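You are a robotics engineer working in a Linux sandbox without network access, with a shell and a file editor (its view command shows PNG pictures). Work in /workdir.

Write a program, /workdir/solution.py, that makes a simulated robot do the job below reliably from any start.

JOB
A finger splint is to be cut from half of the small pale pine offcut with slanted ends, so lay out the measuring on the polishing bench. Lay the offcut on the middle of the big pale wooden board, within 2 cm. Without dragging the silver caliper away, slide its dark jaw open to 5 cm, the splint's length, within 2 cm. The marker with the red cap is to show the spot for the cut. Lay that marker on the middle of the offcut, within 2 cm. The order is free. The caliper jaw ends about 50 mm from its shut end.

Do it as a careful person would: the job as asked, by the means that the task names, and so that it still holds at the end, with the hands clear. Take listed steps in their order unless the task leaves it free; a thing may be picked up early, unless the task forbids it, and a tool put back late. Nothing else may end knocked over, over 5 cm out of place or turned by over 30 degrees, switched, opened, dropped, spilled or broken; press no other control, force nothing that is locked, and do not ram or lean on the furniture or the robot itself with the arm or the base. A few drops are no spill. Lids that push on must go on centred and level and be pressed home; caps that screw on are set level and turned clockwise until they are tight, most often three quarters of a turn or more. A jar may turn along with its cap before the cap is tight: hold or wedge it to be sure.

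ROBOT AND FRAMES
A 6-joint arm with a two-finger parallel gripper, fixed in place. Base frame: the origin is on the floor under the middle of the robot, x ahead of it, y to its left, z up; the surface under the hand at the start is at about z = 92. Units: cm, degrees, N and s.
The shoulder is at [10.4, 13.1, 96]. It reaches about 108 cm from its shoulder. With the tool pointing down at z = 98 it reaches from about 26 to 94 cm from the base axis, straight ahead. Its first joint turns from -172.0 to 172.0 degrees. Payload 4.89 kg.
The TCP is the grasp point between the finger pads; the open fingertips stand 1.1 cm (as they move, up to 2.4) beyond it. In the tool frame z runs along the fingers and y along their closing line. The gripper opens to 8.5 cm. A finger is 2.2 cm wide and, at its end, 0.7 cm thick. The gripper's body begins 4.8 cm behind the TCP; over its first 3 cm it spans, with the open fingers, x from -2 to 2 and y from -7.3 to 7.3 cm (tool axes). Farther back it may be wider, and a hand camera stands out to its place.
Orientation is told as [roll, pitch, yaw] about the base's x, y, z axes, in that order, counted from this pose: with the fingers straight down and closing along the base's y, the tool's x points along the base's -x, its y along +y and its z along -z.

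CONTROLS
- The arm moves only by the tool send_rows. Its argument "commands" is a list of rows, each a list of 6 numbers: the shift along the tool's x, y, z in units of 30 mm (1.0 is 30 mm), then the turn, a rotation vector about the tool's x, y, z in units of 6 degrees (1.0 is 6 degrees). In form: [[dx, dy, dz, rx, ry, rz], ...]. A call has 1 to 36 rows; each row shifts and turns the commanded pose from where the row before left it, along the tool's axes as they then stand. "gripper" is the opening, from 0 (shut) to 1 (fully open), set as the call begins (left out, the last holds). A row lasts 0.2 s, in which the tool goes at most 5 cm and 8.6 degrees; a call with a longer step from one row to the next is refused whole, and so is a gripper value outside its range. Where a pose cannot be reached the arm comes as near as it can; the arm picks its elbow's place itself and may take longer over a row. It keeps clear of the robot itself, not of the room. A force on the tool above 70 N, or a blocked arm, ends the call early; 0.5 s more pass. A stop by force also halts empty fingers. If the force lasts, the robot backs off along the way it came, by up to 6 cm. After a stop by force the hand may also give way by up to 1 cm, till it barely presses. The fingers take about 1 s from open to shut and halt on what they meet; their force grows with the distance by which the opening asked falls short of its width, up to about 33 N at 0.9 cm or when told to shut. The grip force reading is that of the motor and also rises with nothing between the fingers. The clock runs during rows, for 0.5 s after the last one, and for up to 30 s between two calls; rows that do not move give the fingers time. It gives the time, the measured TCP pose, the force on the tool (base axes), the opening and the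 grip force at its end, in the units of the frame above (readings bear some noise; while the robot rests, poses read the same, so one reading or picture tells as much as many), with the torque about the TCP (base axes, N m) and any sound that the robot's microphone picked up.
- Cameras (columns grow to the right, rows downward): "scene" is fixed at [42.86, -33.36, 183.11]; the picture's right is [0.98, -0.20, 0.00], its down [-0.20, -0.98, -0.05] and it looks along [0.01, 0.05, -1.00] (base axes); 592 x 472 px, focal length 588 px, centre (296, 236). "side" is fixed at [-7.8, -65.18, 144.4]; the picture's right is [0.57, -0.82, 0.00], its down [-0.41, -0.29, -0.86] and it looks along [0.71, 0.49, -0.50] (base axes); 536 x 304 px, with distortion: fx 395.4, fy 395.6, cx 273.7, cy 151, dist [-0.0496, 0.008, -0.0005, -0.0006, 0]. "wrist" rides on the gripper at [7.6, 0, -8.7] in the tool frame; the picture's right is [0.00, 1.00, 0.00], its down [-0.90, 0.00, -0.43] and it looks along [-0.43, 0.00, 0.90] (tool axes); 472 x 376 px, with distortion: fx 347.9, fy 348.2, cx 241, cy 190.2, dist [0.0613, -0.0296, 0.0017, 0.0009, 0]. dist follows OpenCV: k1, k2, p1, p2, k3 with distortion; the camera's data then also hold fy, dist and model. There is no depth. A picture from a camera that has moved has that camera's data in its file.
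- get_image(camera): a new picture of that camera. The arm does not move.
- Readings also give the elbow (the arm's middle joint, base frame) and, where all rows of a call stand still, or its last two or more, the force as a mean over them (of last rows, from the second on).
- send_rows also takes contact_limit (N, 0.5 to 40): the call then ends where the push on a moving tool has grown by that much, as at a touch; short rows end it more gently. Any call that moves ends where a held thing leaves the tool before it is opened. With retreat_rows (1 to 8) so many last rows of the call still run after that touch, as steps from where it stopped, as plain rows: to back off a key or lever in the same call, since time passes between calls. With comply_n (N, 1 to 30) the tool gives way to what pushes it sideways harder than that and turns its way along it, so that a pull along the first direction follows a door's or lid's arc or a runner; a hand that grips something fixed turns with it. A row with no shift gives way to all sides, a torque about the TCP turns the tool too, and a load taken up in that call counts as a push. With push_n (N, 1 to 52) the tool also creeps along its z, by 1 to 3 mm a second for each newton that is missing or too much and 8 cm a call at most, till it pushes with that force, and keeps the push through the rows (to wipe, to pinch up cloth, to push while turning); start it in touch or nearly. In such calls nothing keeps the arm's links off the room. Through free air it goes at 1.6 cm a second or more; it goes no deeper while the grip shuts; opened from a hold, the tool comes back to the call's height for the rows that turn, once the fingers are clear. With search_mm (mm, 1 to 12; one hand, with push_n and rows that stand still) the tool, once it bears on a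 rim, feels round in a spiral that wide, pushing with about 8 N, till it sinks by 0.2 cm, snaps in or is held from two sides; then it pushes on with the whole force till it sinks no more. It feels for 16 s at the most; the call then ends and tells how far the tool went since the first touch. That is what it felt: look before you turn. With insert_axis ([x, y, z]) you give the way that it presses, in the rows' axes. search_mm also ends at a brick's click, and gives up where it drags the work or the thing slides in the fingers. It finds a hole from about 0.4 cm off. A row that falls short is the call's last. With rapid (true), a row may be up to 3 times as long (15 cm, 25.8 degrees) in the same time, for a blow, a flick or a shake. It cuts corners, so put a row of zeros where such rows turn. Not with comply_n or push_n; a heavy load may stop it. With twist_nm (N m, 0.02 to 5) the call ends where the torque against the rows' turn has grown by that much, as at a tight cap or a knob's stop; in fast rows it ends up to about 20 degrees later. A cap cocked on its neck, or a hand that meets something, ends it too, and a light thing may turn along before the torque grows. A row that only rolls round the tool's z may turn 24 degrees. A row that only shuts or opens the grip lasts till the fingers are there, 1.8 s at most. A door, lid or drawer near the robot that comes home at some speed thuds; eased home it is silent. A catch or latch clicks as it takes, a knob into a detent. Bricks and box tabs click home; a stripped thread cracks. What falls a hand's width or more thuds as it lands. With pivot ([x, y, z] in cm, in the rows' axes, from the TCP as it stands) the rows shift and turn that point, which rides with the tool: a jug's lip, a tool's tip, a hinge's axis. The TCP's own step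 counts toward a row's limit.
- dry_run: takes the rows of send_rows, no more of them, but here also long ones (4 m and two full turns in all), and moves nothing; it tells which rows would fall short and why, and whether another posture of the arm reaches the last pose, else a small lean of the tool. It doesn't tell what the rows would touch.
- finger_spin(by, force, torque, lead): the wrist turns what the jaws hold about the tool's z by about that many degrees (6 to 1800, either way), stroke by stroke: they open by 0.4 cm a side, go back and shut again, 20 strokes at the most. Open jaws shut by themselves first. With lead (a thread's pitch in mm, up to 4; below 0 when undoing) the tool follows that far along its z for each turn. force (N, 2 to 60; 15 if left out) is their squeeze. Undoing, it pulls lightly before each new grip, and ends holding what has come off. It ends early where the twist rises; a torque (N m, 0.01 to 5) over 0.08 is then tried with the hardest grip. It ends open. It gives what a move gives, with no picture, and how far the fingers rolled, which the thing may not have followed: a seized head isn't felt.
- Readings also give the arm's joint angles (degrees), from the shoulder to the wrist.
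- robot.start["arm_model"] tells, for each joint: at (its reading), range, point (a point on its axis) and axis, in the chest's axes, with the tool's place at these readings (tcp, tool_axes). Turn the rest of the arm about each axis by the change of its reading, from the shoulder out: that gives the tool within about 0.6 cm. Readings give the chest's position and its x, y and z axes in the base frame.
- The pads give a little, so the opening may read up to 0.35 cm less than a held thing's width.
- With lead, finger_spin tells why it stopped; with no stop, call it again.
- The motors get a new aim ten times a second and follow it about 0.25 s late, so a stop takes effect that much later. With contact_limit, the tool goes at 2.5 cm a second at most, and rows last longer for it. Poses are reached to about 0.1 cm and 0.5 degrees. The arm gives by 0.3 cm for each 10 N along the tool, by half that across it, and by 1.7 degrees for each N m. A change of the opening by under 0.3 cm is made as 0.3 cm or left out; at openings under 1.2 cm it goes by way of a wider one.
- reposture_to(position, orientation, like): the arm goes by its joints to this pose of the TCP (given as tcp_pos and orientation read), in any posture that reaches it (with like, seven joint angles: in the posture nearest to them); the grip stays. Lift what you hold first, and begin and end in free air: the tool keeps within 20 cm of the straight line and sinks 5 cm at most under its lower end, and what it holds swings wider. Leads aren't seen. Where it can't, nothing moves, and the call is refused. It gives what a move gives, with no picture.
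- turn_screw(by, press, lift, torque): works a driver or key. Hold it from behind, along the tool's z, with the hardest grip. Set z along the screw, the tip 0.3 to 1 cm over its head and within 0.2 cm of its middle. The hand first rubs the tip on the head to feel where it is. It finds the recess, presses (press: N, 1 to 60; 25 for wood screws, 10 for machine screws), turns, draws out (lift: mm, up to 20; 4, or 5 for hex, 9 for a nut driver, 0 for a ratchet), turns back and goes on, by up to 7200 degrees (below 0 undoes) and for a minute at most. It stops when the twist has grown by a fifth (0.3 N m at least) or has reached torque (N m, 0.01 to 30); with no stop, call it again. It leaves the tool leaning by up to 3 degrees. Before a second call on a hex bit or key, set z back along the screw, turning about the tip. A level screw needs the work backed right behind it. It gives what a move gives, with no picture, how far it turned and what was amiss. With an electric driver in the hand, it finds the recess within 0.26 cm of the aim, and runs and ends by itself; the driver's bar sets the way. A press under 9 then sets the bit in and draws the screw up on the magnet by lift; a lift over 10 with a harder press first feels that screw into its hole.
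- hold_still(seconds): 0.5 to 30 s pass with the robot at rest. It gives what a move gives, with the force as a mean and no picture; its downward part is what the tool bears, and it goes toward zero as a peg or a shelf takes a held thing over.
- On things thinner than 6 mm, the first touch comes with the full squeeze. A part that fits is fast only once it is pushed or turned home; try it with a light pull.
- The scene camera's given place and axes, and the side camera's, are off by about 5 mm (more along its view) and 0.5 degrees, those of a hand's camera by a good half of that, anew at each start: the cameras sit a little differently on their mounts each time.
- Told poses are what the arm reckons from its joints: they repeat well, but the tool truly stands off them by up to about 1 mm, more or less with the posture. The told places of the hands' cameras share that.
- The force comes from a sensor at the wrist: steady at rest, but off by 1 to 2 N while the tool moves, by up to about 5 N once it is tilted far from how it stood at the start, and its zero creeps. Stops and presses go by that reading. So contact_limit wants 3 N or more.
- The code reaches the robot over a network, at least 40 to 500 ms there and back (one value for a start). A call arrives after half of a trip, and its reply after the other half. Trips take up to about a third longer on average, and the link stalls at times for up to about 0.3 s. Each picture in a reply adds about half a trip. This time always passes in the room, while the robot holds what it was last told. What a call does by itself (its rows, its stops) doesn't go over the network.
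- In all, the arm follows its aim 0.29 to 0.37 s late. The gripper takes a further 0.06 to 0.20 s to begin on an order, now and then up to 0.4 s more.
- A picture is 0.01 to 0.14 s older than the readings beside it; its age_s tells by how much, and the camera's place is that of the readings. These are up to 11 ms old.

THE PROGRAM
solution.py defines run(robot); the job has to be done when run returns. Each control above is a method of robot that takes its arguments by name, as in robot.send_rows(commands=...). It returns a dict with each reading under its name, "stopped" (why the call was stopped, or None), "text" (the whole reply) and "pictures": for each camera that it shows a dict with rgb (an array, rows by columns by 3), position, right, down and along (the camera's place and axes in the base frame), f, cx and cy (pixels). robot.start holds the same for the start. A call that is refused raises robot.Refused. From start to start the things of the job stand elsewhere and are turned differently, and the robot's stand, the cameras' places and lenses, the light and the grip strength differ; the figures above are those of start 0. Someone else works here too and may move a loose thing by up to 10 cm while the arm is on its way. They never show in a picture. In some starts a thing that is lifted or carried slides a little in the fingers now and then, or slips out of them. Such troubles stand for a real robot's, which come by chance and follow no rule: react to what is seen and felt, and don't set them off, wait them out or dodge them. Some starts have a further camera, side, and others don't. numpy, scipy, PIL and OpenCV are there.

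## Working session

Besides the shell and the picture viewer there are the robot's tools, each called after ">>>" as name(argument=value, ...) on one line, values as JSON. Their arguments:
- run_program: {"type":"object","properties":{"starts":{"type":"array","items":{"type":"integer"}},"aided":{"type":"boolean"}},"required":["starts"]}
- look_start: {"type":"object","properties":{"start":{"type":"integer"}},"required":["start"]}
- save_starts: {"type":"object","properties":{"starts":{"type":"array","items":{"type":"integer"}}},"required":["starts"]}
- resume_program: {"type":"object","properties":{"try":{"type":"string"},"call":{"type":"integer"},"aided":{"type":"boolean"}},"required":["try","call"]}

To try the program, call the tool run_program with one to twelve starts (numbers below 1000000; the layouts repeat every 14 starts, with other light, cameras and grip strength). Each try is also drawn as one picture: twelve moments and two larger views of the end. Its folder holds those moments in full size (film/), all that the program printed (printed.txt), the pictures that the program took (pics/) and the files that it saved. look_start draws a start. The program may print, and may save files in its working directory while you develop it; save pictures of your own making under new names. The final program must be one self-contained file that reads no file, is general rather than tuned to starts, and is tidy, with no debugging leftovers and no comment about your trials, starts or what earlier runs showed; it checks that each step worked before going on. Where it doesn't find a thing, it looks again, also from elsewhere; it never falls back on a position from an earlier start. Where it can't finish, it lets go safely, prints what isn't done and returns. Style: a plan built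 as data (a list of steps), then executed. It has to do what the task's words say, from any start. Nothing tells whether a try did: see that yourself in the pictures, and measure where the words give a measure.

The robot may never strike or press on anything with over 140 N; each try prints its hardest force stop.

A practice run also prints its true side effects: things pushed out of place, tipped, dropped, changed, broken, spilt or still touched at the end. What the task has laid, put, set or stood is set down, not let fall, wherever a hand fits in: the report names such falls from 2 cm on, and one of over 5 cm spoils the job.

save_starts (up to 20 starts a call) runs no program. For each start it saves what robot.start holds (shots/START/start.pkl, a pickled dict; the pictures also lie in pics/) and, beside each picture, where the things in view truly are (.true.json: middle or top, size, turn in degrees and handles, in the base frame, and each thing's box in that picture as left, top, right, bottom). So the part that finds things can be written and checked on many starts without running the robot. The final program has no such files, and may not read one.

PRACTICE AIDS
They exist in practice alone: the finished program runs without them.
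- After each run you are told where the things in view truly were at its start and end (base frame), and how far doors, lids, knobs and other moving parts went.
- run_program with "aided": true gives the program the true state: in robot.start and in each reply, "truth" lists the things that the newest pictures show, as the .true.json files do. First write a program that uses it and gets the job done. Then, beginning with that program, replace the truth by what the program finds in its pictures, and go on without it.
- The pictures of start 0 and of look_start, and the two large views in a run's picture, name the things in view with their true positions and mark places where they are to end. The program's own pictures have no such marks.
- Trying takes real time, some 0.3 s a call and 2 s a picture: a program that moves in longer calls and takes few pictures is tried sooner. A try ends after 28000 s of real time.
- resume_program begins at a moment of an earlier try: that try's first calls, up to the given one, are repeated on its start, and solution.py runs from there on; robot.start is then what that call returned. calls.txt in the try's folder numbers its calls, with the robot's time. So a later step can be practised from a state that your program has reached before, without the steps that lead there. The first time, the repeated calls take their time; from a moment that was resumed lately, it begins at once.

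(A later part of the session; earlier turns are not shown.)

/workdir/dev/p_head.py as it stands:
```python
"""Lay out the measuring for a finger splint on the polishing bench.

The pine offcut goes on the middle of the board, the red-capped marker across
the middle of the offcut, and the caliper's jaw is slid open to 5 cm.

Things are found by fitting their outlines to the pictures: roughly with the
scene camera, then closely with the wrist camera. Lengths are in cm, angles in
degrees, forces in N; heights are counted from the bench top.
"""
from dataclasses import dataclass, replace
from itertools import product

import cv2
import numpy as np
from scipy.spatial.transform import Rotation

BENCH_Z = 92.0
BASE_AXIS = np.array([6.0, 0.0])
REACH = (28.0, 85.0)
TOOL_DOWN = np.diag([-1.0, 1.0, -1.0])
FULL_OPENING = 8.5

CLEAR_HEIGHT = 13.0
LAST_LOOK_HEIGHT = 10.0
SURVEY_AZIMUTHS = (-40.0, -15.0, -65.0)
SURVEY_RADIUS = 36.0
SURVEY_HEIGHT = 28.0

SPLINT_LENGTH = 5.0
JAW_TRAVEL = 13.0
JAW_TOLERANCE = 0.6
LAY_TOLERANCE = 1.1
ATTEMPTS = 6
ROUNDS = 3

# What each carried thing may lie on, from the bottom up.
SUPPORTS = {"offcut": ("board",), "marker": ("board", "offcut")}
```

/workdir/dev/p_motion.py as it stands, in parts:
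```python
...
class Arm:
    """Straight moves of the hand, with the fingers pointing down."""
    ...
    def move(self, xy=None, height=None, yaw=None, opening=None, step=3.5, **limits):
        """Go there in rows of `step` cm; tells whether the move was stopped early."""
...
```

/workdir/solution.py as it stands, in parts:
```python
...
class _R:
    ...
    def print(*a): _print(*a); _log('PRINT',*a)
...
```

>>> run_program(starts=[4,5,6,7,8,9,10,12,13,14,15,16], aided=true)

```text
start 4: the program ran to its end; ended at 401 s after 208 calls; force stops 0; side effects: none; picture: runs/014_start4/film.png
truly, at the start (base frame, cm): split pine offcut middle [49.0, -25.8, 92.9], turned -90.0 degrees; bare maple board middle [55.0, -37.0, 92.9], turned 180.0 degrees; caliper jaw middle [57.7, -57.1, 93.0], slid to -0.0 (shut 0.0, open 13.0); marker middle [50.3, -51.3, 92.8], turned 177.0 degrees; felt bob middle [48.8, -17.8, 93.1], turned 75.0 degrees; wood block middle [51.0, -11.0, 92.6], turned 180.0 degrees; polishing compound bar middle [67.0, -25.0, 95.9], turned 175.0 degrees; polishing compound bar middle [67.0, -25.0, 93.3], turned -175.0 degrees; sanding drum middle [46.8, -4.0, 92.7], turned 148.0 degrees; sanding drum middle [61.0, -6.2, 92.7], turned -94.0 degrees; hex nut middle [65.4, -13.5, 92.4], turned 106.0 degrees; pin punch middle [63.0, -8.9, 92.4], turned -153.0 degrees; marker middle [70.1, -20.5, 92.8], turned -167.0 degrees; rotary tool cord middle [60.2, 9.4, 118.5]; hand file middle [65.5, -17.8, 93.0], turned -168.0 degrees; grinding point middle [67.9, -4.8, 92.4], turned 144.0 degrees
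truly, at the end (base frame, cm): split pine offcut middle [55.2, -37.2, 94.7], turned -89.0 degrees; bare maple board middle [55.0, -37.0, 92.9], turned 180.0 degrees; caliper jaw middle [52.1, -57.2, 93.0], slid to 5.54 (shut 0.0, open 13.0); marker middle [55.1, -37.4, 96.4], turned 180.0 degrees; slide caliper middle [51.0, -58.9, 92.2], turned -179.0 degrees; sanding drum middle [59.6, -65.5, 92.7], turned 2.0 degrees; felt bob middle [46.9, -69.0, 93.1], turned -94.0 degrees; hex nut middle [47.6, -72.9, 92.4], turned 59.0 degrees; marker middle [66.6, -46.8, 92.8], turned -168.0 degrees; grinding point middle [70.9, -59.5, 92.4], turned 161.0 degrees; rag middle [62.7, -73.2, 93.3], its own corners [[69.5, -77.4, 93.4], [62.6, -77.2, 92.1], [59.7, -79.7, 92.1], [53.6, -68.0, 92.1]], 47% lying open; polishing compound bar middle [70.2, -64.0, 93.3], turned -179.0 degrees; sanding drum middle [74.0, -56.5, 92.7], turned 152.0 degrees; grinding point middle [75.6, -61.7, 92.4], turned 113.0 degrees; polishing compound bar middle [84.0, -62.0, 119.9], turned -100.0 degrees; polishing compound bar middle [67.0, -25.0, 95.9], turned 175.0 degrees
truly, parts that move: caliper jaw slides from 0 (shut) to 130 (open) mm: -0 at the start, -0 to 55.4 on the way, 55.4 at the end; rotary tool switch slides from 0 (shut) to 14 (open) mm: 0 at the start, 0 to 0 on the way, 0 at the end
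lay the marker on the middle of the offcut: a finger met something beside the marker
lay the marker on the middle of the offcut: a finger met something beside the marker
lay the marker on the middle of the offcut: a finger met something beside the marker
lay the marker on the middle of the offcut: a finger met something beside the marker
lay the marker on the middle of the offcut: a finger met something beside the marker
lay the marker on the middle of the offcut: a finger met something beside the marker
The measuring is laid out.

start 5: the program ran to its end; ended at 130 s after 92 calls; force stops 0; side effects: none; picture: runs/014_start5/film.png
truly, at the start (base frame, cm): split pine offcut middle [49.0, -15.8, 92.9], turned -90.0 degrees; bare maple board middle [55.0, -27.0, 92.9], turned 180.0 degrees; caliper jaw middle [57.7, -47.1, 93.0], slid to -0.0 (shut 0.0, open 13.0); marker middle [48.3, -38.5, 92.8], turned 177.0 degrees; polishing compound bar middle [67.0, -15.0, 95.9], turned 175.0 degrees; felt bob middle [48.8, -7.8, 93.1], turned 75.0 degrees; polishing compound bar middle [67.0, -15.0, 93.3], turned -175.0 degrees; wood block middle [51.0, -1.0, 92.6], turned 180.0 degrees; marker middle [66.6, -36.8, 92.8], turned -168.0 degrees; marker middle [70.1, -10.5, 92.8], turned -167.0 degrees; hex nut middle [65.4, -3.5, 92.4], turned 106.0 degrees; hand file middle [65.5, -7.8, 93.0], turned -168.0 degrees; felt bob middle [75.2, -12.7, 93.1], turned -79.0 degrees; grinding point middle [76.7, -21.7, 92.4], turned 142.0 degrees; sanding drum middle [61.0, 3.8, 92.7], turned -94.0 degrees; slide caliper middle [51.0, -48.7, 92.2], turned 180.0 degrees
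truly, at the end (base frame, cm): split pine offcut middle [55.2, -26.9, 94.7], turned -92.0 degrees; bare maple board middle [55.0, -27.0, 92.9], turned 180.0 degrees; caliper jaw middle [53.1, -46.9, 93.0], slid to 4.55 (shut 0.0, open 13.0); marker middle [55.4, -26.9, 96.4], turned 178.0 degrees; slide caliper middle [51.0, -48.5, 92.2], turned 180.0 degrees; sanding drum middle [59.6, -55.5, 92.7], turned 2.0 degrees; felt bob middle [46.9, -59.0, 93.1], turned -94.0 degrees; marker middle [66.6, -36.8, 92.8], turned -168.0 degrees; hex nut middle [47.6, -62.9, 92.4], turned 59.0 degrees; grinding point middle [70.9, -49.5, 92.4], turned 161.0 degrees; polishing compound bar middle [70.2, -54.0, 93.3], turned -179.0 degrees; rag middle [62.7, -63.2, 93.3], its own corners [[69.5, -67.4, 93.4], [62.6, -67.2, 92.1], [59.7, -69.7, 92.1], [53.6, -58.0, 92.1]], 47% lying open; sanding drum middle [74.0, -46.5, 92.7], turned 152.0 degrees; grinding point middle [75.6, -51.7, 92.4], turned 113.0 degrees; ball bearing middle [46.1, -71.5, 92.5], turned 7.0 degrees; polishing compound bar middle [67.0, -15.0, 95.9], turned 175.0 degrees
truly, parts that move: caliper jaw slides from 0 (shut) to 130 (open) mm: -0 at the start, -0 to 45.5 on the way, 45.5 at the end
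lay the offcut on the middle of the board: the offcut is not between the fingers
The measuring is laid out.

start 6: the program ran to its end; ended at 176 s after 113 calls; force stops 0; side effects: none; picture: runs/014_start6/film.png
truly, at the start (base frame, cm): split pine offcut middle [49.0, -20.8, 92.9], turned -90.0 degrees; bare maple board middle [55.0, -32.0, 92.9], turned 180.0 degrees; caliper jaw middle [57.7, -52.1, 93.0], slid to -0.0 (shut 0.0, open 13.0); marker middle [48.2, -44.9, 92.8], turned 177.0 degrees; felt bob middle [46.9, -64.0, 93.1], turned -94.0 degrees; hex nut middle [47.7, -67.8, 92.4], turned 59.0 degrees; slide caliper middle [51.0, -53.7, 92.2], turned 180.0 degrees; ball bearing middle [46.2, -76.5, 92.5], turned 7.0 degrees
truly, at the end (base frame, cm): split pine offcut middle [55.0, -32.1, 94.7], turned -93.0 degrees; bare maple board middle [55.0, -32.0, 92.9], turned 180.0 degrees; caliper jaw middle [52.6, -52.8, 93.0], slid to 5.05 (shut 0.0, open 13.0); marker middle [54.9, -32.0, 96.4], turned 176.0 degrees; slide caliper middle [51.0, -54.5, 92.2], turned -179.0 degrees; sanding drum middle [59.6, -60.5, 92.7], turned 2.0 degrees; felt bob middle [46.9, -64.0, 93.1], turned -94.0 degrees; hex nut middle [47.7, -67.8, 92.4], turned 59.0 degrees; rag middle [62.7, -68.1, 93.3], its own corners [[69.6, -72.3, 93.4], [62.6, -72.2, 92.1], [59.8, -74.7, 92.1], [53.6, -62.9, 92.1]], 47% lying open; marker middle [66.6, -41.8, 92.8], turned -168.0 degrees; grinding point middle [70.9, -54.5, 92.4], turned 161.0 degrees; polishing compound bar middle [70.2, -58.9, 93.3], turned -179.0 degrees; sanding drum middle [74.1, -51.4, 92.7], turned 152.0 degrees; grinding point middle [75.6, -56.7, 92.4], turned 113.0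 degrees; screwdriver middle [79.2, -37.3, 93.6], turned 179.0 degrees; polishing compound bar middle [67.0, -20.0, 95.9], turned 175.0 degrees
truly, parts that move: caliper jaw slides from 0 (shut) to 130 (open) mm: -0 at the start, -0 to 50.5 on the way, 50.5 at the end
lay the offcut on the middle of the board: a finger met something beside the offcut
The measuring is laid out.

start 7: the program ran to its end; ended at 137 s after 80 calls; force stops 0; side effects: none; picture: runs/014_start7/film.png
truly, at the start (base frame, cm): split pine offcut middle [49.0, -20.8, 92.9], turned -90.0 degrees; bare maple board middle [55.0, -32.0, 92.9], turned 180.0 degrees; caliper jaw middle [57.7, -52.1, 93.0], slid to -0.0 (shut 0.0, open 13.0); marker middle [49.9, -45.0, 92.8], turned 177.0 degrees; slide caliper middle [51.0, -53.7, 92.2], turned 180.0 degrees; felt bob middle [48.8, -12.7, 93.1], turned 75.0 degrees; marker middle [66.6, -41.8, 92.8], turned -168.0 degrees; polishing compound bar middle [67.0, -20.0, 95.9], turned 175.0 degrees; polishing compound bar middle [67.0, -20.0, 93.3], turned -175.0 degrees; wood block middle [51.0, -6.0, 92.6], turned 180.0 degrees; felt bob middle [46.9, -64.0, 93.1], turned -94.0 degrees; sanding drum middle [59.6, -60.5, 92.7], turned 2.0 degrees; marker middle [70.1, -15.4, 92.8], turned -167.0 degrees; grinding point middle [76.7, -26.7, 92.4], turned 142.0 degrees; grinding point middle [70.9, -54.5, 92.4], turned 161.0 degrees; sanding drum middle [74.1, -51.4, 92.7], turned 152.0 degrees
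truly, at the end (base frame, cm): split pine offcut middle [54.5, -32.2, 94.7], turned -90.0 degrees; bare maple board middle [55.0, -32.0, 92.9], turned 180.0 degrees; caliper jaw middle [52.7, -51.3, 93.0], slid to 4.97 (shut 0.0, open 13.0); marker middle [55.0, -32.0, 96.4], turned 180.0 degrees; slide caliper middle [51.0, -52.9, 92.2], turned 180.0 degrees; sanding drum middle [59.6, -60.5, 92.7], turned 2.0 degrees; felt bob middle [46.9, -64.0, 93.1], turned -94.0 degrees; marker middle [66.6, -41.8, 92.8], turned -168.0 degrees; hex nut middle [47.7, -67.8, 92.4], turned 59.0 degrees; grinding point middle [70.9, -54.5, 92.4], turned 161.0 degrees; polishing compound bar middle [70.2, -58.9, 93.3], turned -179.0 degrees; rag middle [62.7, -68.1, 93.3], its own corners [[69.6, -72.3, 93.4], [62.6, -72.2, 92.1], [59.8, -74.7, 92.1], [53.6, -62.9, 92.1]], 47% lying open; sanding drum middle [74.1, -51.4, 92.7], turned 152.0 degrees; grinding point middle [75.6, -56.7, 92.4], turned 113.0 degrees; polishing compound bar middle [84.0, -57.0, 119.9], turned -100.0 degrees; polishing compound bar middle [67.0, -20.0, 95.9], turned 175.0 degrees
truly, parts that move: caliper jaw slides from 0 (shut) to 130 (open) mm: -0 at the start, -0 to 49.7 on the way, 49.7 at the end
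The measuring is laid out.

start 8: the program ran to its end; ended at 1345 s after 551 calls; force stops 0; side effects: none; picture: runs/014_start8/film.png
truly, at the start (base frame, cm): split pine offcut middle [49.0, -25.8, 92.9], turned -90.0 degrees; bare maple board middle [55.0, -37.0, 92.9], turned 180.0 degrees; caliper jaw middle [57.7, -57.1, 93.0], slid to -0.0 (shut 0.0, open 13.0); marker middle [50.9, -49.1, 92.8], turned 177.0 degrees; felt bob middle [48.8, -17.7, 93.1], turned 75.0 degrees; wood block middle [51.0, -11.0, 92.6], turned 180.0 degrees; polishing compound bar middle [67.0, -25.0, 95.9], turned 175.0 degrees; sanding drum middle [46.8, -4.0, 92.7], turned 148.0 degrees; slide caliper middle [51.0, -58.7, 92.2], turned 180.0 degrees; polishing compound bar middle [67.0, -25.0, 93.3], turned -175.0 degrees; marker middle [66.6, -46.8, 92.8], turned -168.0 degrees; polishing cloth middle [35.6, -8.8, 79.4], its own corners [[42.5, -8.1, 69.7], [30.5, -7.2, 68.7], [29.2, -9.9, 73.9], [40.9, -8.6, 73.1]], 14% lying open; sanding drum middle [61.0, -6.2, 92.7], turned -94.0 degrees; hex nut middle [65.4, -13.5, 92.4], turned 106.0 degrees; marker middle [70.1, -20.4, 92.8], turned -167.0 degrees; pin punch middle [63.0, -8.9, 92.4], turned -153.0 degrees
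truly, at the end (base frame, cm): split pine offcut middle [55.1, -37.0, 94.7], turned -90.0 degrees; bare maple board middle [55.0, -37.0, 92.9], turned 180.0 degrees; caliper jaw middle [52.7, -57.7, 93.0], slid to 4.96 (shut 0.0, open 13.0); marker middle [54.6, -37.2, 96.4], turned 179.0 degrees; slide caliper middle [51.1, -59.3, 92.2], turned -178.0 degrees; sanding drum middle [59.6, -65.5, 92.7], turned 2.0 degrees; felt bob middle [46.9, -69.0, 93.1], turned -94.0 degrees; hex nut middle [47.7, -72.8, 92.4], turned 59.0 degrees; marker middle [66.6, -46.8, 92.8], turned -168.0 degrees; grinding point middle [70.9, -59.5, 92.4], turned 161.0 degrees; rag middle [62.7, -73.1, 93.3], its own corners [[69.6, -77.3, 93.4], [62.6, -77.2, 92.1], [59.8, -79.7, 92.1], [53.6, -67.9, 92.1]], 47% lying open; polishing compound bar middle [70.2, -63.9, 93.3], turned -179.0 degrees; sanding drum middle [74.1, -56.4, 92.7], turned 152.0 degrees; grinding point middle [75.6, -61.7, 92.4], turned 113.0 degrees; screwdriver middle [79.2, -42.3, 93.6], turned 179.0 degrees; polishing compound bar middle [67.0, -25.0, 95.9], turned 175.0 degrees
truly, parts that move: caliper jaw slides from 0 (shut) to 130 (open) mm: -0 at the start, -0 to 49.6 on the way, 49.6 at the end; rotary tool switch slides from 0 (shut) to 14 (open) mm: 0 at the start, 0 to 0 on the way, 0 at the end; felt polishing bob turns from 0 (shut) to 360 (open) degrees: -0 at the start, -0 to -0 on the way, -0 at the end
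lay the marker on the middle of the offcut: the offcut is not to be seen
lay the marker on the middle of the offcut: the offcut is not to be seen
lay the marker on the middle of the offcut: the offcut is not to be seen
lay the marker on the middle of the offcut: the offcut is not to be seen
lay the marker on the middle of the offcut: the offcut is not to be seen
slide the caliper's jaw open to 5 cm: the caliper is no longer where it was
lay the offcut on the middle of the board: the offcut is not to be seen
The measuring is laid out.

start 9: the program ran to its end; ended at 155 s after 89 calls; force stops 0; side effects: none; picture: runs/014_start9/film.png
truly, at the start (base frame, cm): split pine offcut middle [49.0, -15.8, 92.9], turned -90.0 degrees; bare maple board middle [55.0, -27.0, 92.9], turned 180.0 degrees; caliper jaw middle [57.7, -47.1, 93.0], slid to -0.0 (shut 0.0, open 13.0); marker middle [48.5, -40.5, 92.8], turned 177.0 degrees; slide caliper middle [51.0, -48.7, 92.2], turned 180.0 degrees; marker middle [66.6, -36.8, 92.8], turned -168.0 degrees; polishing compound bar middle [67.0, -15.0, 95.9], turned 175.0 degrees; felt bob middle [48.8, -7.7, 93.1], turned 75.0 degrees; polishing compound bar middle [67.0, -15.0, 93.3], turned -175.0 degrees; felt bob middle [46.9, -59.0, 93.1], turned -94.0 degrees; sanding drum middle [59.6, -55.5, 92.7], turned 2.0 degrees; hex nut middle [47.7, -62.8, 92.4], turned 59.0 degrees; wood block middle [51.0, -1.0, 92.6], turned 180.0 degrees; grinding point middle [70.9, -49.5, 92.4], turned 161.0 degrees; sanding drum middle [74.1, -46.4, 92.7], turned 152.0 degrees; marker middle [70.1, -10.4, 92.8], turned -167.0 degrees
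truly, at the end (base frame, cm): split pine offcut middle [55.1, -26.8, 94.7], turned -91.0 degrees; bare maple board middle [55.0, -27.0, 92.9], turned 180.0 degrees; caliper jaw middle [52.8, -47.0, 93.0], slid to 4.87 (shut 0.0, open 13.0); marker middle [55.1, -27.0, 96.4], turned 178.0 degrees; slide caliper middle [51.0, -48.7, 92.2], turned -179.0 degrees; sanding drum middle [59.6, -55.5, 92.7], turned 2.0 degrees; felt bob middle [46.9, -59.0, 93.1], turned -94.0 degrees; marker middle [66.6, -36.8, 92.8], turned -168.0 degrees; hex nut middle [47.7, -62.8, 92.4], turned 59.0 degrees; grinding point middle [70.9, -49.5, 92.4], turned 161.0 degrees; polishing compound bar middle [70.2, -53.9, 93.3], turned -179.0 degrees; rag middle [62.7, -63.1, 93.3], its own corners [[69.6, -67.3, 93.4], [62.6, -67.2, 92.1], [59.8, -69.7, 92.1], [53.6, -57.9, 92.1]], 47% lying open; sanding drum middle [74.1, -46.4, 92.7], turned 152.0 degrees; grinding point middle [75.6, -51.7, 92.4], turned 113.0 degrees; polishing compound bar middle [84.0, -52.0, 119.9], turned -100.0 degrees; felt bob middle [89.6, -49.2, 110.8], turned 180.0 degrees
truly, parts that move: caliper jaw slides from 0 (shut) to 130 (open) mm: -0 at the start, -0 to 48.7 on the way, 48.7 at the end
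lay the marker on the middle of the offcut: the marker is not between the fingers
The measuring is laid out.

start 10: the program ran to its end; ended at 111 s after 65 calls; force stops 0; side effects: none; picture: runs/014_start10/film.png
truly, at the start (base frame, cm): split pine offcut middle [49.0, -25.8, 92.9], turned -90.0 degrees; bare maple board middle [55.0, -37.0, 92.9], turned 180.0 degrees; caliper jaw middle [57.7, -57.1, 93.0], slid to -0.0 (shut 0.0, open 13.0); marker middle [50.4, -49.9, 92.8], turned 177.0 degrees; rotary tool cord middle [60.2, 9.5, 118.5]; wood block middle [51.0, -11.0, 92.6], turned 180.0 degrees; felt bob middle [48.8, -17.7, 93.1], turned 75.0 degrees; sanding drum middle [61.0, -6.2, 92.7], turned -94.0 degrees; pin punch middle [63.0, -8.9, 92.4], turned -153.0 degrees; hex nut middle [65.4, -13.5, 92.4], turned 106.0 degrees; sanding drum middle [46.8, -4.0, 92.7], turned 148.0 degrees; rotary tool switch middle [57.1, 9.0, 97.6], slid to 0.0 (shut 0.0, open 1.4); polishing compound bar middle [67.0, -25.0, 95.9], turned 175.0 degrees; grinding point middle [67.9, -4.7, 92.4], turned 144.0 degrees; hand file middle [65.5, -17.7, 93.0], turned -168.0 degrees; rotary tool middle [56.2, 9.0, 94.6], turned -180.0 degrees
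truly, at the end (base frame, cm): split pine offcut middle [55.2, -37.0, 94.7], turned -90.0 degrees; bare maple board middle [55.0, -37.0, 92.9], turned 180.0 degrees; caliper jaw middle [52.9, -56.9, 93.0], slid to 4.8 (shut 0.0, open 13.0); marker middle [55.8, -36.8, 96.4], turned 180.0 degrees; slide caliper middle [51.0, -58.5, 92.2], turned -179.0 degrees; sanding drum middle [59.6, -65.5, 92.7], turned 2.0 degrees; felt bob middle [46.9, -69.0, 93.1], turned -94.0 degrees; marker middle [66.6, -46.8, 92.8], turned -168.0 degrees; hex nut middle [47.7, -72.8, 92.4], turned 59.0 degrees; grinding point middle [70.9, -59.5, 92.4], turned 161.0 degrees; polishing compound bar middle [70.2, -63.9, 93.3], turned -179.0 degrees; rag middle [62.7, -73.1, 93.3], its own corners [[69.6, -77.3, 93.4], [62.6, -77.2, 92.1], [59.8, -79.7, 92.1], [53.6, -67.9, 92.1]], 47% lying open; sanding drum middle [74.1, -56.4, 92.7], turned 152.0 degrees; grinding point middle [75.6, -61.7, 92.4], turned 113.0 degrees; polishing compound bar middle [84.0, -62.0, 119.9], turned -100.0 degrees; polishing compound bar middle [67.0, -25.0, 95.9], turned 175.0 degrees
truly, parts that move: caliper jaw slides from 0 (shut) to 130 (open) mm: -0 at the start, -0 to 48 on the way, 48 at the end; rotary tool switch slides from 0 (shut) to 14 (open) mm: 0 at the start, 0 to 0 on the way, 0 at the end
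The measuring is laid out.

start 12: the program ran to its end; ended at 108 s after 68 calls; force stops 0; side effects: none; picture: runs/014_start12/film.png
truly, at the start (base frame, cm): split pine offcut middle [49.0, -15.8, 92.9], turned -90.0 degrees; bare maple board middle [55.0, -27.0, 92.9], turned 180.0 degrees; caliper jaw middle [57.7, -47.1, 93.0], slid to -0.0 (shut 0.0, open 13.0); marker middle [48.9, -39.5, 92.8], turned 177.0 degrees; felt bob middle [48.8, -7.7, 93.1], turned 75.0 degrees; polishing compound bar middle [67.0, -15.0, 95.9], turned 175.0 degrees; slide caliper middle [51.0, -48.7, 92.2], turned 180.0 degrees; marker middle [66.6, -36.8, 92.8], turned -168.0 degrees; polishing compound bar middle [67.0, -15.0, 93.3], turned -175.0 degrees; wood block middle [51.0, -1.0, 92.6], turned 180.0 degrees; marker middle [70.1, -10.4, 92.8], turned -167.0 degrees; hex nut middle [65.4, -3.5, 92.4], turned 106.0 degrees; grinding point middle [76.7, -21.7, 92.4], turned 142.0 degrees; felt bob middle [75.2, -12.7, 93.1], turned -79.0 degrees; hand file middle [65.5, -7.7, 93.0], turned -168.0 degrees; sanding drum middle [61.0, 3.8, 92.7], turned -94.0 degrees
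truly, at the end (base frame, cm): split pine offcut middle [54.8, -27.0, 94.7], turned -91.0 degrees; bare maple board middle [55.0, -27.0, 92.9], turned -180.0 degrees; caliper jaw middle [53.0, -46.9, 93.0], slid to 4.64 (shut 0.0, open 13.0); marker middle [55.3, -26.8, 96.4], turned 179.0 degrees; slide caliper middle [51.0, -48.5, 92.2], turned -179.0 degrees; sanding drum middle [59.6, -55.5, 92.7], turned 2.0 degrees; felt bob middle [46.9, -59.0, 93.1], turned -94.0 degrees; marker middle [66.6, -36.8, 92.8], turned -168.0 degrees; hex nut middle [47.7, -62.8, 92.4], turned 59.0 degrees; grinding point middle [70.9, -49.5, 92.4], turned 161.0 degrees; polishing compound bar middle [70.2, -53.9, 93.3], turned -179.0 degrees; rag middle [62.7, -63.1, 93.3], its own corners [[69.6, -67.3, 93.4], [62.6, -67.2, 92.1], [59.8, -69.7, 92.1], [53.6, -57.9, 92.1]], 47% lying open; sanding drum middle [74.1, -46.4, 92.7], turned 152.0 degrees; grinding point middle [75.6, -51.7, 92.4], turned 113.0 degrees; ball bearing middle [46.2, -71.5, 92.5], turned 7.0 degrees; polishing compound bar middle [67.0, -15.0, 95.9], turned 175.0 degrees
truly, parts that move: caliper jaw slides from 0 (shut) to 130 (open) mm: -0 at the start, -0 to 46.5 on the way, 46.4 at the end
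The measuring is laid out.

start 13: the program ran to its end; ended at 107 s after 65 calls; force stops 0; side effects: none; picture: runs/014_start13/film.png
truly, at the start (base frame, cm): split pine offcut middle [49.0, -20.8, 92.9], turned -90.0 degrees; bare maple board middle [55.0, -32.0, 92.9], turned 180.0 degrees; caliper jaw middle [57.7, -52.1, 93.0], slid to -0.0 (shut 0.0, open 13.0); marker middle [49.1, -43.4, 92.8], turned 177.0 degrees; felt bob middle [48.8, -12.8, 93.1], turned 75.0 degrees; wood block middle [51.0, -6.0, 92.6], turned 180.0 degrees; slide caliper middle [51.0, -53.7, 92.2], turned 180.0 degrees; polishing compound bar middle [67.0, -20.0, 95.9], turned 175.0 degrees; sanding drum middle [46.8, 1.0, 92.7], turned 148.0 degrees; polishing compound bar middle [67.0, -20.0, 93.3], turned -175.0 degrees; marker middle [66.6, -41.8, 92.8], turned -168.0 degrees; hex nut middle [65.4, -8.5, 92.4], turned 106.0 degrees; sanding drum middle [61.0, -1.2, 92.7], turned -94.0 degrees; marker middle [70.1, -15.5, 92.8], turned -167.0 degrees; polishing cloth middle [35.6, -3.8, 79.4], its own corners [[42.5, -3.1, 69.7], [30.5, -2.2, 68.7], [29.2, -4.9, 73.9], [40.9, -3.6, 73.1]], 14% lying open
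truly, at the end (base frame, cm): split pine offcut middle [54.9, -31.4, 94.7], turned -91.0 degrees; bare maple board middle [55.0, -32.0, 92.9], turned 180.0 degrees; caliper jaw middle [53.1, -52.1, 93.0], slid to 4.58 (shut 0.0, open 13.0); marker middle [54.7, -31.9, 96.4], turned 178.0 degrees; slide caliper middle [51.0, -53.8, 92.2], turned -180.0 degrees; sanding drum middle [59.6, -60.5, 92.7], turned 2.0 degrees; felt bob middle [46.9, -64.0, 93.1], turned -94.0 degrees; marker middle [66.6, -41.8, 92.8], turned -168.0 degrees; hex nut middle [47.6, -67.9, 92.4], turned 59.0 degrees; grinding point middle [70.9, -54.5, 92.4], turned 161.0 degrees; polishing compound bar middle [70.2, -59.0, 93.3], turned -179.0 degrees; rag middle [62.7, -68.2, 93.3], its own corners [[69.5, -72.4, 93.4], [62.6, -72.2, 92.1], [59.7, -74.7, 92.1], [53.6, -63.0, 92.1]], 47% lying open; sanding drum middle [74.0, -51.5, 92.7], turned 152.0 degrees; grinding point middle [75.6, -56.7, 92.4], turned 113.0 degrees; ball bearing middle [46.1, -76.5, 92.5], turned 7.0 degrees; polishing compound bar middle [84.0, -57.0, 119.9], turned -100.0 degrees
truly, parts that move: caliper jaw slides from 0 (shut) to 130 (open) mm: -0 at the start, -0 to 45.8 on the way, 45.8 at the end
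The measuring is laid out.

start 14: the program ran to its end; ended at 268 s after 156 calls; force stops 0; side effects: none; picture: runs/014_start14/film.png
truly, at the start (base frame, cm): split pine offcut middle [49.0, -20.8, 92.9], turned -90.0 degrees; bare maple board middle [55.0, -32.0, 92.9], turned 180.0 degrees; caliper jaw middle [57.7, -52.1, 93.0], slid to -0.0 (shut 0.0, open 13.0); marker middle [49.2, -44.7, 92.8], turned 177.0 degrees; slide caliper middle [51.0, -53.7, 92.2], turned 180.0 degrees; felt bob middle [46.9, -64.0, 93.1], turned -94.0 degrees
truly, at the end (base frame, cm): split pine offcut middle [55.0, -31.0, 94.7], turned -91.0 degrees; bare maple board middle [55.0, -32.0, 92.9], turned 180.0 degrees; caliper jaw middle [52.4, -52.1, 93.0], slid to 5.2 (shut 0.0, open 13.0); marker middle [54.7, -31.7, 96.4], turned 178.0 degrees; slide caliper middle [51.0, -53.7, 92.2], turned -180.0 degrees; sanding drum middle [59.6, -60.5, 92.7], turned 2.0 degrees; felt bob middle [46.9, -64.0, 93.1], turned -94.0 degrees; marker middle [66.6, -41.8, 92.8], turned -168.0 degrees; hex nut middle [47.6, -67.9, 92.4], turned 59.0 degrees; grinding point middle [70.9, -54.5, 92.4], turned 161.0 degrees; polishing compound bar middle [70.2, -59.0, 93.3], turned -179.0 degrees; rag middle [62.7, -68.2, 93.3], its own corners [[69.5, -72.4, 93.4], [62.6, -72.2, 92.1], [59.7, -74.7, 92.1], [53.6, -63.0, 92.1]], 47% lying open; sanding drum middle [74.0, -51.5, 92.7], turned 152.0 degrees; grinding point middle [75.6, -56.7, 92.4], turned 113.0 degrees; ball bearing middle [46.1, -76.5, 92.5], turned 7.0 degrees; polishing compound bar middle [84.0, -57.0, 119.9], turned -100.0 degrees
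truly, parts that move: caliper jaw slides from 0 (shut) to 130 (open) mm: -0 at the start, -0 to 52 on the way, 52 at the end
lay the marker on the middle of the offcut: the marker is not between the fingers
lay the marker on the middle of the offcut: a finger met something beside the marker
lay the marker on the middle of the offcut: a finger met something beside the marker
lay the marker on the middle of the offcut: a finger met something beside the marker
lay the marker on the middle of the offcut: a finger met something beside the marker
lay the marker on the middle of the offcut: a finger met something beside the marker
The measuring is laid out.

start 15: the program ran to its end; ended at 104 s after 65 calls; force stops 0; side effects: none; picture: runs/014_start15/film.png
truly, at the start (base frame, cm): split pine offcut middle [49.0, -25.8, 92.9], turned -90.0 degrees; bare maple board middle [55.0, -37.0, 92.9], turned 180.0 degrees; caliper jaw middle [57.7, -57.1, 93.0], slid to -0.0 (shut 0.0, open 13.0); marker middle [52.4, -51.1, 92.8], turned 177.0 degrees; felt bob middle [46.9, -69.0, 93.1], turned -94.0 degrees
truly, at the end (base frame, cm): split pine offcut middle [55.0, -37.3, 94.7], turned -92.0 degrees; bare maple board middle [55.0, -37.0, 92.9], turned 180.0 degrees; caliper jaw middle [52.7, -57.3, 93.0], slid to 5.02 (shut 0.0, open 13.0); marker middle [54.6, -37.7, 96.4], turned 178.0 degrees; slide caliper middle [51.0, -58.9, 92.2], turned -178.0 degrees; sanding drum middle [59.6, -65.5, 92.7], turned 2.0 degrees; felt bob middle [46.9, -69.0, 93.1], turned -94.0 degrees; hex nut middle [47.7, -72.8, 92.4], turned 59.0 degrees; marker middle [66.6, -46.8, 92.8], turned -168.0 degrees; grinding point middle [70.9, -59.5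, 92.4], turned 161.0 degrees; polishing compound bar middle [70.2, -63.9, 93.3], turned -179.0 degrees; rag middle [62.7, -73.1, 93.3], its own corners [[69.6, -77.3, 93.4], [62.6, -77.2, 92.1], [59.8, -79.7, 92.1], [53.6, -67.9, 92.1]], 47% lying open; sanding drum middle [74.1, -56.4, 92.7], turned 152.0 degrees; grinding point middle [75.6, -61.7, 92.4], turned 113.0 degrees; ball bearing middle [46.2, -81.5, 92.5], turned 7.0 degrees; polishing compound bar middle [84.0, -62.0, 119.9], turned -100.0 degrees
truly, parts that move: caliper jaw slides from 0 (shut) to 130 (open) mm: -0 at the start, -0 to 50.2 on the way, 50.2 at the end
The measuring is laid out.

start 16: the program ran to its end; ended at 133 s after 76 calls; force stops 0; side effects: none; picture: runs/014_start16/film.png
truly, at the start (base frame, cm): split pine offcut middle [49.0, -20.8, 92.9], turned -90.0 degrees; bare maple board middle [55.0, -32.0, 92.9], turned 180.0 degrees; caliper jaw middle [57.7, -52.1, 93.0], slid to -0.0 (shut 0.0, open 13.0); marker middle [48.4, -44.6, 92.8], turned 177.0 degrees; felt bob middle [48.8, -12.8, 93.1], turned 75.0 degrees; wood block middle [51.0, -6.0, 92.6], turned 180.0 degrees; rotary tool cord middle [60.2, 14.4, 118.5]; sanding drum middle [46.8, 1.0, 92.7], turned 148.0 degrees; polishing compound bar middle [67.0, -20.0, 95.9], turned 175.0 degrees; sanding drum middle [61.0, -1.2, 92.7], turned -94.0 degrees; hex nut middle [65.4, -8.5, 92.4], turned 106.0 degrees; pin punch middle [63.0, -3.9, 92.4], turned -153.0 degrees; polishing compound bar middle [67.0, -20.0, 93.3], turned -175.0 degrees; marker middle [70.1, -15.5, 92.8], turned -167.0 degrees; rotary tool switch middle [57.2, 14.0, 97.6], slid to 0.0 (shut 0.0, open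 1.4); hand file middle [65.5, -12.8, 93.0], turned -168.0 degrees
truly, at the end (base frame, cm): split pine offcut middle [55.5, -32.4, 94.7], turned -92.0 degrees; bare maple board middle [55.0, -32.0, 92.9], turned 180.0 degrees; caliper jaw middle [52.8, -51.9, 93.0], slid to 4.82 (shut 0.0, open 13.0); marker middle [55.6, -32.5, 96.4], turned 177.0 degrees; slide caliper middle [51.0, -53.6, 92.2], turned -179.0 degrees; sanding drum middle [59.6, -60.5, 92.7], turned 2.0 degrees; felt bob middle [46.9, -64.0, 93.1], turned -94.0 degrees; marker middle [66.6, -41.8, 92.8], turned -168.0 degrees; hex nut middle [47.6, -67.9, 92.4], turned 59.0 degrees; grinding point middle [70.9, -54.5, 92.4], turned 161.0 degrees; polishing compound bar middle [70.2, -59.0, 93.3], turned -179.0 degrees; rag middle [62.7, -68.2, 93.3], its own corners [[69.5, -72.4, 93.4], [62.6, -72.2, 92.1], [59.7, -74.7, 92.1], [53.6, -63.0, 92.1]], 47% lying open; sanding drum middle [74.0, -51.5, 92.7], turned 152.0 degrees; grinding point middle [75.6, -56.7, 92.4], turned 113.0 degrees; ball bearing middle [46.1, -76.5, 92.5], turned 7.0 degrees; polishing compound bar middle [84.0, -57.0, 119.9], turned -100.0 degrees
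truly, parts that move: caliper jaw slides from 0 (shut) to 130 (open) mm: -0 at the start, -0 to 48.2 on the way, 48.2 at the end; rotary tool switch slides from 0 (shut) to 14 (open) mm: 0 at the start, 0 to 0 on the way, 0 at the end
The measuring is laid out.
```

```bash
cd /workdir/runs; f(){ grep -vE "gripper': (1.0|0.61|0.36|0.56)\}" $1 | sed -E "s/ send / /; s/stopped in row/STOP/; s/F \[[^]]*\]//" | cut -c1-${4:-130} | sed -n "$2,$3p"; }; echo == 4; f 014_start4/log.txt 24 48; echo == 14;  f 014_start14/log.txt 24 52 170
```

```text
== 4
   t47.5 3 {} [50.37, -51.25, 102.02] -3.9  w 8.48 
  v009 sight marker (50.40,-51.23) yaw 176.5 b0.0 s0.74 v1.00 err 0.10 0.07
   t54.1 10 {'contact_limit': 4.0} [50.39, -51.27, 95.77] -3.4  w 3.08 STOP 9: the force on the tool changed by as much as was ask
PRINT lay the marker on the middle of the offcut: a finger met something beside the marker
   t56.0 4 {} [50.39, -51.28, 105.01] -3.4  w 3.08 
      TRUE marker [50.3, -51.3, 92.8] -> [56.3, -53.3, 92.8] 179.0 1 None
  v010 sight offcut (55.26,-37.24) yaw -88.6 b1.8 s0.61 v1.00 err 0.06 -0.04
  v011 sight offcut (55.26,-37.34) yaw -89.8 b1.8 s0.59 v1.00 err 0.06 -0.14
  v013 sight offcut (54.89,-36.87) yaw -90.6 b1.8 s0.70 v1.00 err -0.31 0.33
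  v013 sight offcut (47.00,-32.86) yaw -176.0 b1.8 s0.57 v1.00 err -8.20 4.34
  v014 sight offcut (55.22,-37.35) yaw -89.5 b1.8 s0.57 v1.00 err 0.02 -0.15
  v015 sight offcut (55.28,-37.30) yaw -89.8 b1.8 s0.58 v1.00 err 0.08 -0.10
  v017 sight offcut (54.89,-36.87) yaw -90.6 b1.8 s0.71 v1.00 err -0.31 0.33
  v017 sight offcut (79.16,-7.37) yaw 8.3 b0.0 s0.63 v0.66 err 23.96 29.83
  v018 sight offcut (55.24,-37.42) yaw -89.5 b1.8 s0.67 v1.00 err 0.04 -0.22
  v019 sight marker (56.30,-53.16) yaw 178.2 b0.0 s0.74 v1.00 err 0.00 0.14
  v020 sight marker (56.40,-53.24) yaw 179.8 b0.0 s0.77 v1.00 err 0.10 0.06
   t94.8 3 {} [56.34, -53.24, 102.04] -0.3  w 8.52 
  v021 sight marker (56.43,-53.29) yaw -180.0 b0.0 s0.78 v1.00 err 0.13 0.01
   t101.6 10 {'contact_limit': 4.0} [56.38, -53.21, 95.28] -0.1  w 3.04 STOP 10: the force on the tool changed by as much as was a
PRINT lay the marker on the middle of the offcut: a finger met something beside the marker
   t103.5 4 {} [56.39, -53.22, 105.0] -0.1  w 3.08 
  v022 sight offcut (55.24,-37.25) yaw -88.4 b1.8 s0.61 v1.00 err 0.04 -0.05
  v023 sight offcut (55.32,-37.42) yaw -90.0 b1.8 s0.57 v1.00 err 0.12 -0.22
  v025 sight offcut (54.89,-36.87) yaw -90.6 b1.8 s0.70 v1.00 err -0.31 0.33
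== 14
  v009 sight marker (49.77,-44.72) yaw 177.2 b0.0 s0.75 v1.00 err 0.57 -0.02
   t48.2 10 {'contact_limit': 4.0} [49.74, -44.81, 94.64] -2.4  w 3.04 
   t49.9 1 {'gripper': 0.0} [49.74, -44.81, 94.65] -2.4  w 0.0 
PRINT lay the marker on the middle of the offcut: the marker is not between the fingers
   t51.6 4 {} [49.75, -44.81, 104.98] -2.4  w 0.0 
      TRUE marker [49.2, -44.7, 92.8] -> [56.7, -48.8, 92.8] 180.0 1 None
  v010 sight offcut (55.65,-32.73) yaw -90.8 b1.8 s0.73 v1.00 err 0.35 -0.73
  v011 sight marker (57.49,-48.86) yaw -179.8 b0.0 s0.74 v1.00 err 0.79 -0.06
  v012 sight marker (57.30,-48.80) yaw -180.0 b0.0 s0.76 v1.00 err 0.60 -0.00
   t63.8 3 {} [57.25, -48.82, 102.06] 0.2  w 8.47 
  v013 sight marker (57.25,-48.77) yaw -180.0 b0.0 s0.77 v1.00 err 0.55 0.03
   t69.3 10 {'contact_limit': 4.0} [57.3, -48.77, 95.9] 0.2  w 3.12 STOP 8: the force on the tool changed by as much as was asked; the commanded pose now lies on the row'
PRINT lay the marker on the middle of the offcut: a finger met something beside the marker
   t71.0 4 {} [57.29, -48.79, 104.95] 0.2  w 3.12 
  v014 sight offcut (55.67,-32.69) yaw -90.4 b1.8 s0.74 v1.00 err 0.37 -0.69
  v015 sight marker (57.25,-48.76) yaw -180.0 b0.0 s0.77 v1.00 err 0.55 0.04
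   t80.9 3 {} [57.26, -48.69, 102.01] 0.2  w 8.47 
  v016 sight marker (57.26,-48.82) yaw -180.0 b0.0 s0.77 v1.00 err 0.56 -0.02
   t86.4 10 {'contact_limit': 4.0} [57.24, -48.68, 95.9] -0.2  w 3.08 STOP 8: the force on the tool changed by as much as was asked; the commanded pose now lies on the ro
PRINT lay the marker on the middle of the offcut: a finger met something beside the marker
   t88.1 4 {} [57.2, -48.7, 104.95] -0.2  w 3.08 
  v017 sight offcut (55.65,-32.73) yaw -90.7 b1.8 s0.71 v1.00 err 0.35 -0.73
  v018 sight marker (57.43,-48.84) yaw -180.0 b0.0 s0.78 v1.00 err 0.73 -0.04
   t98.0 3 {} [57.48, -48.75, 101.97] -0.3  w 8.47 
  v019 sight marker (57.45,-48.84) yaw -179.8 b0.0 s0.75 v1.00 err 0.75 -0.04
   t104.2 10 {'contact_limit': 4.0} [57.47, -48.84, 95.92] 0.2  w 3.08 STOP 8: the force on the tool changed by as much as was asked; the commanded pose now lies on the r
PRINT lay the marker on the middle of the offcut: a finger met something beside the marker
   t105.9 4 {} [57.42, -48.76, 105.0] 0.2  w 3.08 
  v020 sight offcut (55.66,-32.73) yaw -90.4 b1.8 s0.73 v1.00 err 0.36 -0.73
```

```bash
cd /workdir/runs; for s in 4 5 6 9 14; do echo == $s; grep -E "TRUE|PRINT|left|leaves" 014_start$s/log.txt | grep -v caliper | sed -E 's/ +/ /g; s/PRINT.*: /!/' | cut -c1-120 | head -22; done
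```

```text
== 4
 TRUE offcut [49.0, -25.8, 92.9] -> [55.2, -37.2, 95.6] -89.0 0 None
 TRUE offcut [55.2, -37.2, 95.6] -> [55.2, -37.2, 94.7] -89.0 0 None
!a finger met something beside the marker
 TRUE marker [50.3, -51.3, 92.8] -> [56.3, -53.3, 92.8] 179.0 1 None
!a finger met something beside the marker
!a finger met something beside the marker
!a finger met something beside the marker
!a finger met something beside the marker
!a finger met something beside the marker
 TRUE marker [56.3, -53.3, 92.8] -> [55.1, -37.4, 97.2] -180.0 0 None
 TRUE marker [55.1, -37.4, 97.2] -> [55.1, -37.4, 96.4] 180.0 0 None
PRINT The measuring is laid out.
== 5
 t17.3 send 4 {} [49.09, -15.67, 97.45] -90.0 F [-0.4, -0.1, -0.3] w 0.05 stopped in row 4: the held thing left the tool
!the offcut is not between the fingers
 TRUE offcut [49.0, -15.8, 92.9] -> [49.2, -16.0, 92.9] -91.0 0 None
 TRUE offcut [49.2, -16.0, 92.9] -> [55.2, -26.9, 95.6] -92.0 0 None
 TRUE offcut [55.2, -26.9, 95.6] -> [55.1, -26.9, 94.7] -92.0 0 None
 TRUE marker [48.3, -38.5, 92.8] -> [55.5, -26.9, 97.2] 178.0 0 None
 TRUE marker [55.5, -26.9, 97.2] -> [55.4, -26.9, 96.4] 178.0 0 None
PRINT The measuring is laid out.
== 6
!a finger met something beside the offcut
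 TRUE offcut [49.0, -20.8, 92.9] -> [46.0, -21.4, 92.9] -93.0 0 None
 TRUE offcut [46.0, -21.4, 92.9] -> [55.0, -32.0, 95.5] -93.0 1 None
 TRUE offcut [55.0, -32.0, 95.5] -> [55.0, -32.1, 94.7] -93.0 0 None
 TRUE marker [48.2, -44.9, 92.8] -> [54.9, -32.0, 97.3] 177.0 1 None
 TRUE marker [54.9, -32.0, 97.3] -> [54.9, -32.0, 96.4] 176.0 0 None
PRINT The measuring is laid out.
== 9
 TRUE offcut [49.0, -15.8, 92.9] -> [55.1, -26.8, 95.5] -90.0 1 None
 TRUE offcut [55.1, -26.8, 95.5] -> [55.1, -26.8, 94.7] -91.0 0 None
!the marker is not between the fingers
 TRUE marker [48.5, -40.5, 92.8] -> [57.8, -40.7, 92.8] 177.0 1 None
 TRUE marker [57.8, -40.7, 92.8] -> [55.0, -26.9, 97.2] 178.0 1 None
 TRUE marker [55.0, -26.9, 97.2] -> [55.1, -27.0, 96.4] 178.0 0 None
PRINT The measuring is laid out.
== 14
 TRUE offcut [49.0, -20.8, 92.9] -> [55.4, -32.0, 95.6] -90.0 0 None
 TRUE offcut [55.4, -32.0, 95.6] -> [55.3, -32.0, 94.7] -90.0 0 None
!the marker is not between the fingers
 TRUE marker [49.2, -44.7, 92.8] -> [56.7, -48.8, 92.8] 180.0 1 None
!a finger met something beside the marker
!a finger met something beside the marker
!a finger met something beside the marker
!a finger met something beside the marker
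!a finger met something beside the marker
 TRUE offcut [55.3, -32.0, 94.7] -> [55.0, -30.9, 95.6] -91.0 1 None
 TRUE offcut [55.0, -30.9, 95.6] -> [55.0, -31.0, 94.7] -91.0 0 None
PRINT The measuring is laid out.
```

```bash
cd /workdir; grep -n "" runs/014_start14/calls.txt | sed -n 34,48p | cut -c1-140; cat dev/p_head.py dev/p_vision.py dev/p_motion.py > solution.py; cat >> solution.py <<'E'

def run(robot):
    a=Arm(robot)
    def log(t): s=a.state; print(t,s['tcp_pos'],'F',s['ft_force'],'M',s['moment'],'w',s['width'],(s['stopped'] or '')[:18])
    log('start')
    for y in (-48.9,-48.7,-48.55,-48.4,-48.25,-48.1):
        a.move((57.0,y),5.0,0.0,opening=2.6); log('above')
        a.move((57.0,y),2.6,0.0,step=.3,contact_limit=4.); log(' down')
        if a.state['stopped']:
            a.state=robot.send_rows(commands=[[0.]*6]*5,push_n=4.); log(' push')
        a.move(height=5.0)
    print(a.state['text'])
E
```

```text
34:34 55.3 s get_image
35:35 59.4 s send_rows
36:36 59.7 s get_image
37:37 61.7 s send_rows
38:38 61.9 s get_image
39:39 63.8 s send_rows
40:40 64.0 s get_image
41:41 65.8 s send_rows
42:42 66.9 s send_rows
43:43 69.3 s send_rows
44:44 71.0 s send_rows
45:45 74.5 s send_rows
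46:46 74.7 s get_image
47:47 78.8 s send_rows
48:48 79.0 s get_image
```

>>> resume_program(try="014_start14", call=42)

```text
start 14: the program ran to its end; ended at 108 s after 24 calls; force stops 0; side effects: none; picture: runs/015_start14/film.png
truly, at the start (base frame, cm): split pine offcut middle [49.0, -20.8, 92.9], turned -90.0 degrees; bare maple board middle [55.0, -32.0, 92.9], turned 180.0 degrees; caliper jaw middle [57.7, -52.1, 93.0], slid to -0.0 (shut 0.0, open 13.0); marker middle [49.2, -44.7, 92.8], turned 177.0 degrees; slide caliper middle [51.0, -53.7, 92.2], turned 180.0 degrees; felt bob middle [46.9, -64.0, 93.1], turned -94.0 degrees
truly, at the end (base frame, cm): split pine offcut middle [55.3, -32.0, 94.7], turned -90.0 degrees; bare maple board middle [55.0, -32.0, 92.9], turned 180.0 degrees; caliper jaw middle [57.7, -52.4, 93.0], slid to 0.0 (shut 0.0, open 13.0); marker middle [56.7, -48.7, 92.8], turned 179.0 degrees; slide caliper middle [51.0, -53.9, 92.2], turned 179.0 degrees; marker middle [66.6, -41.8, 92.8], turned -168.0 degrees; sanding drum middle [59.6, -60.5, 92.7], turned 2.0 degrees; grinding point middle [70.9, -54.5, 92.4], turned 161.0 degrees; sanding drum middle [74.0, -51.5, 92.7], turned 152.0 degrees; polishing compound bar middle [70.2, -59.0, 93.3], turned -179.0 degrees; grinding point middle [75.6, -56.7, 92.4], turned 113.0 degrees; felt bob middle [46.9, -64.0, 93.1], turned -94.0 degrees; rag middle [62.7, -68.2, 93.3], its own corners [[69.5, -72.4, 93.4], [62.6, -72.2, 92.1], [59.7, -74.7, 92.1], [53.6, -63.0, 92.1]], 47% lying open; hex nut middle [47.6, -67.9, 92.4], turned 59.0 degrees; screwdriver middle [79.2, -37.3, 93.6], turned 179.0 degrees; grinding point middle [76.7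, -26.7, 92.4], turned 142.0 degrees
truly, parts that move: caliper jaw slides from 0 (shut) to 130 (open) mm: -0 at the start, -0 to -0 on the way, 0 at the end
start [57.3, -48.81, 98.06] F [-0.4, 0.2, 0.4] M [-0.05, -0.05, 0.03] w 3.12 
above [56.99, -48.87, 97.0] F [-0.3, 0.0, 0.5] M [0.0, -0.04, 0.01] w 2.59 
 down [56.99, -48.84, 95.94] F [-0.6, 0.3, 0.7] M [-0.09, -0.14, 0.01] w 2.59 stopped in row 7: 
 push [56.99, -48.84, 95.9] F [-1.4, 1.0, 3.6] M [-0.08, -0.14, 0.02] w 2.59 
above [57.0, -48.68, 96.97] F [-0.6, 0.6, -0.5] M [-0.09, -0.1, -0.02] w 2.59 
 down [57.01, -48.65, 95.37] F [-0.7, 0.3, 0.5] M [-0.03, -0.08, 0.01] w 2.59 stopped in row 8: 
 push [57.01, -48.65, 95.36] F [-0.9, 1.1, 4.1] M [-0.1, -0.08, -0.01] w 2.59 
above [57.02, -48.55, 97.0] F [-0.5, 0.4, -0.5] M [-0.06, -0.09, 0.01] w 2.59 
 down [57.02, -48.57, 95.37] F [-0.1, 0.1, 0.8] M [-0.05, -0.05, 0.01] w 2.59 stopped in row 9: 
 push [57.02, -48.56, 95.35] F [-0.6, 1.0, 3.8] M [-0.08, -0.05, -0.01] w 2.59 
above [57.01, -48.44, 96.96] F [-0.5, -0.2, -0.3] M [0.0, -0.09, 0.01] w 2.59 
 down [56.96, -48.36, 95.36] F [-0.6, 0.5, 0.5] M [-0.09, -0.13, 0.02] w 2.59 stopped in row 8: 
 push [56.95, -48.36, 95.35] F [-1.2, 1.5, 4.2] M [-0.18, -0.11, 0.02] w 2.59 
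above [57.05, -48.28, 96.96] F [-0.8, -0.2, -0.6] M [0.0, -0.12, 0.0] w 2.59 
 down [56.93, -48.27, 95.35] F [-0.6, 0.6, 0.3] M [-0.11, -0.12, 0.03] w 2.59 stopped in row 8: 
 push [56.99, -48.24, 95.3] F [-1.4, 1.9, 3.8] M [-0.19, -0.15, -0.01] w 2.59 
above [57.0, -48.17, 97.0] F [-0.3, 0.3, -0.9] M [-0.08, -0.04, -0.02] w 2.59 
 down [57.03, -48.06, 95.2] F [-0.9, -0.2, 1.0] M [-0.05, -0.11, 0.0] w 2.64 stopped in row 9: 
 push [57.02, -48.11, 95.13] F [-0.8, -1.8, 3.7] M [-0.12, -0.13, 0.01] w 2.64 
time_s: 108.0
tcp_pos: [57.03, -48.1, 96.75]
orientation: [0.3, -0.4, 0.1]
ft_force: [-0.6, 0.3, -0.6]
moment: [-0.07, -0.1, -0.01]
width: 2.59
grasp_force: 0.1
joint angles: [-54.5, 30.3, 0.0, 77.2, 107.4, 89.5, -54.6]
elbow: [19.0, -16.98, 132.7]
joints allow a turn about the tool's z of: [230.0, -120.0]
chest position: [-0.01, 0.01, 95.99]
chest axes: [[1.0, 0.0, 0.0], [0.0, 1.0, 0.0], [0.0, 0.0, 1.0]]
```

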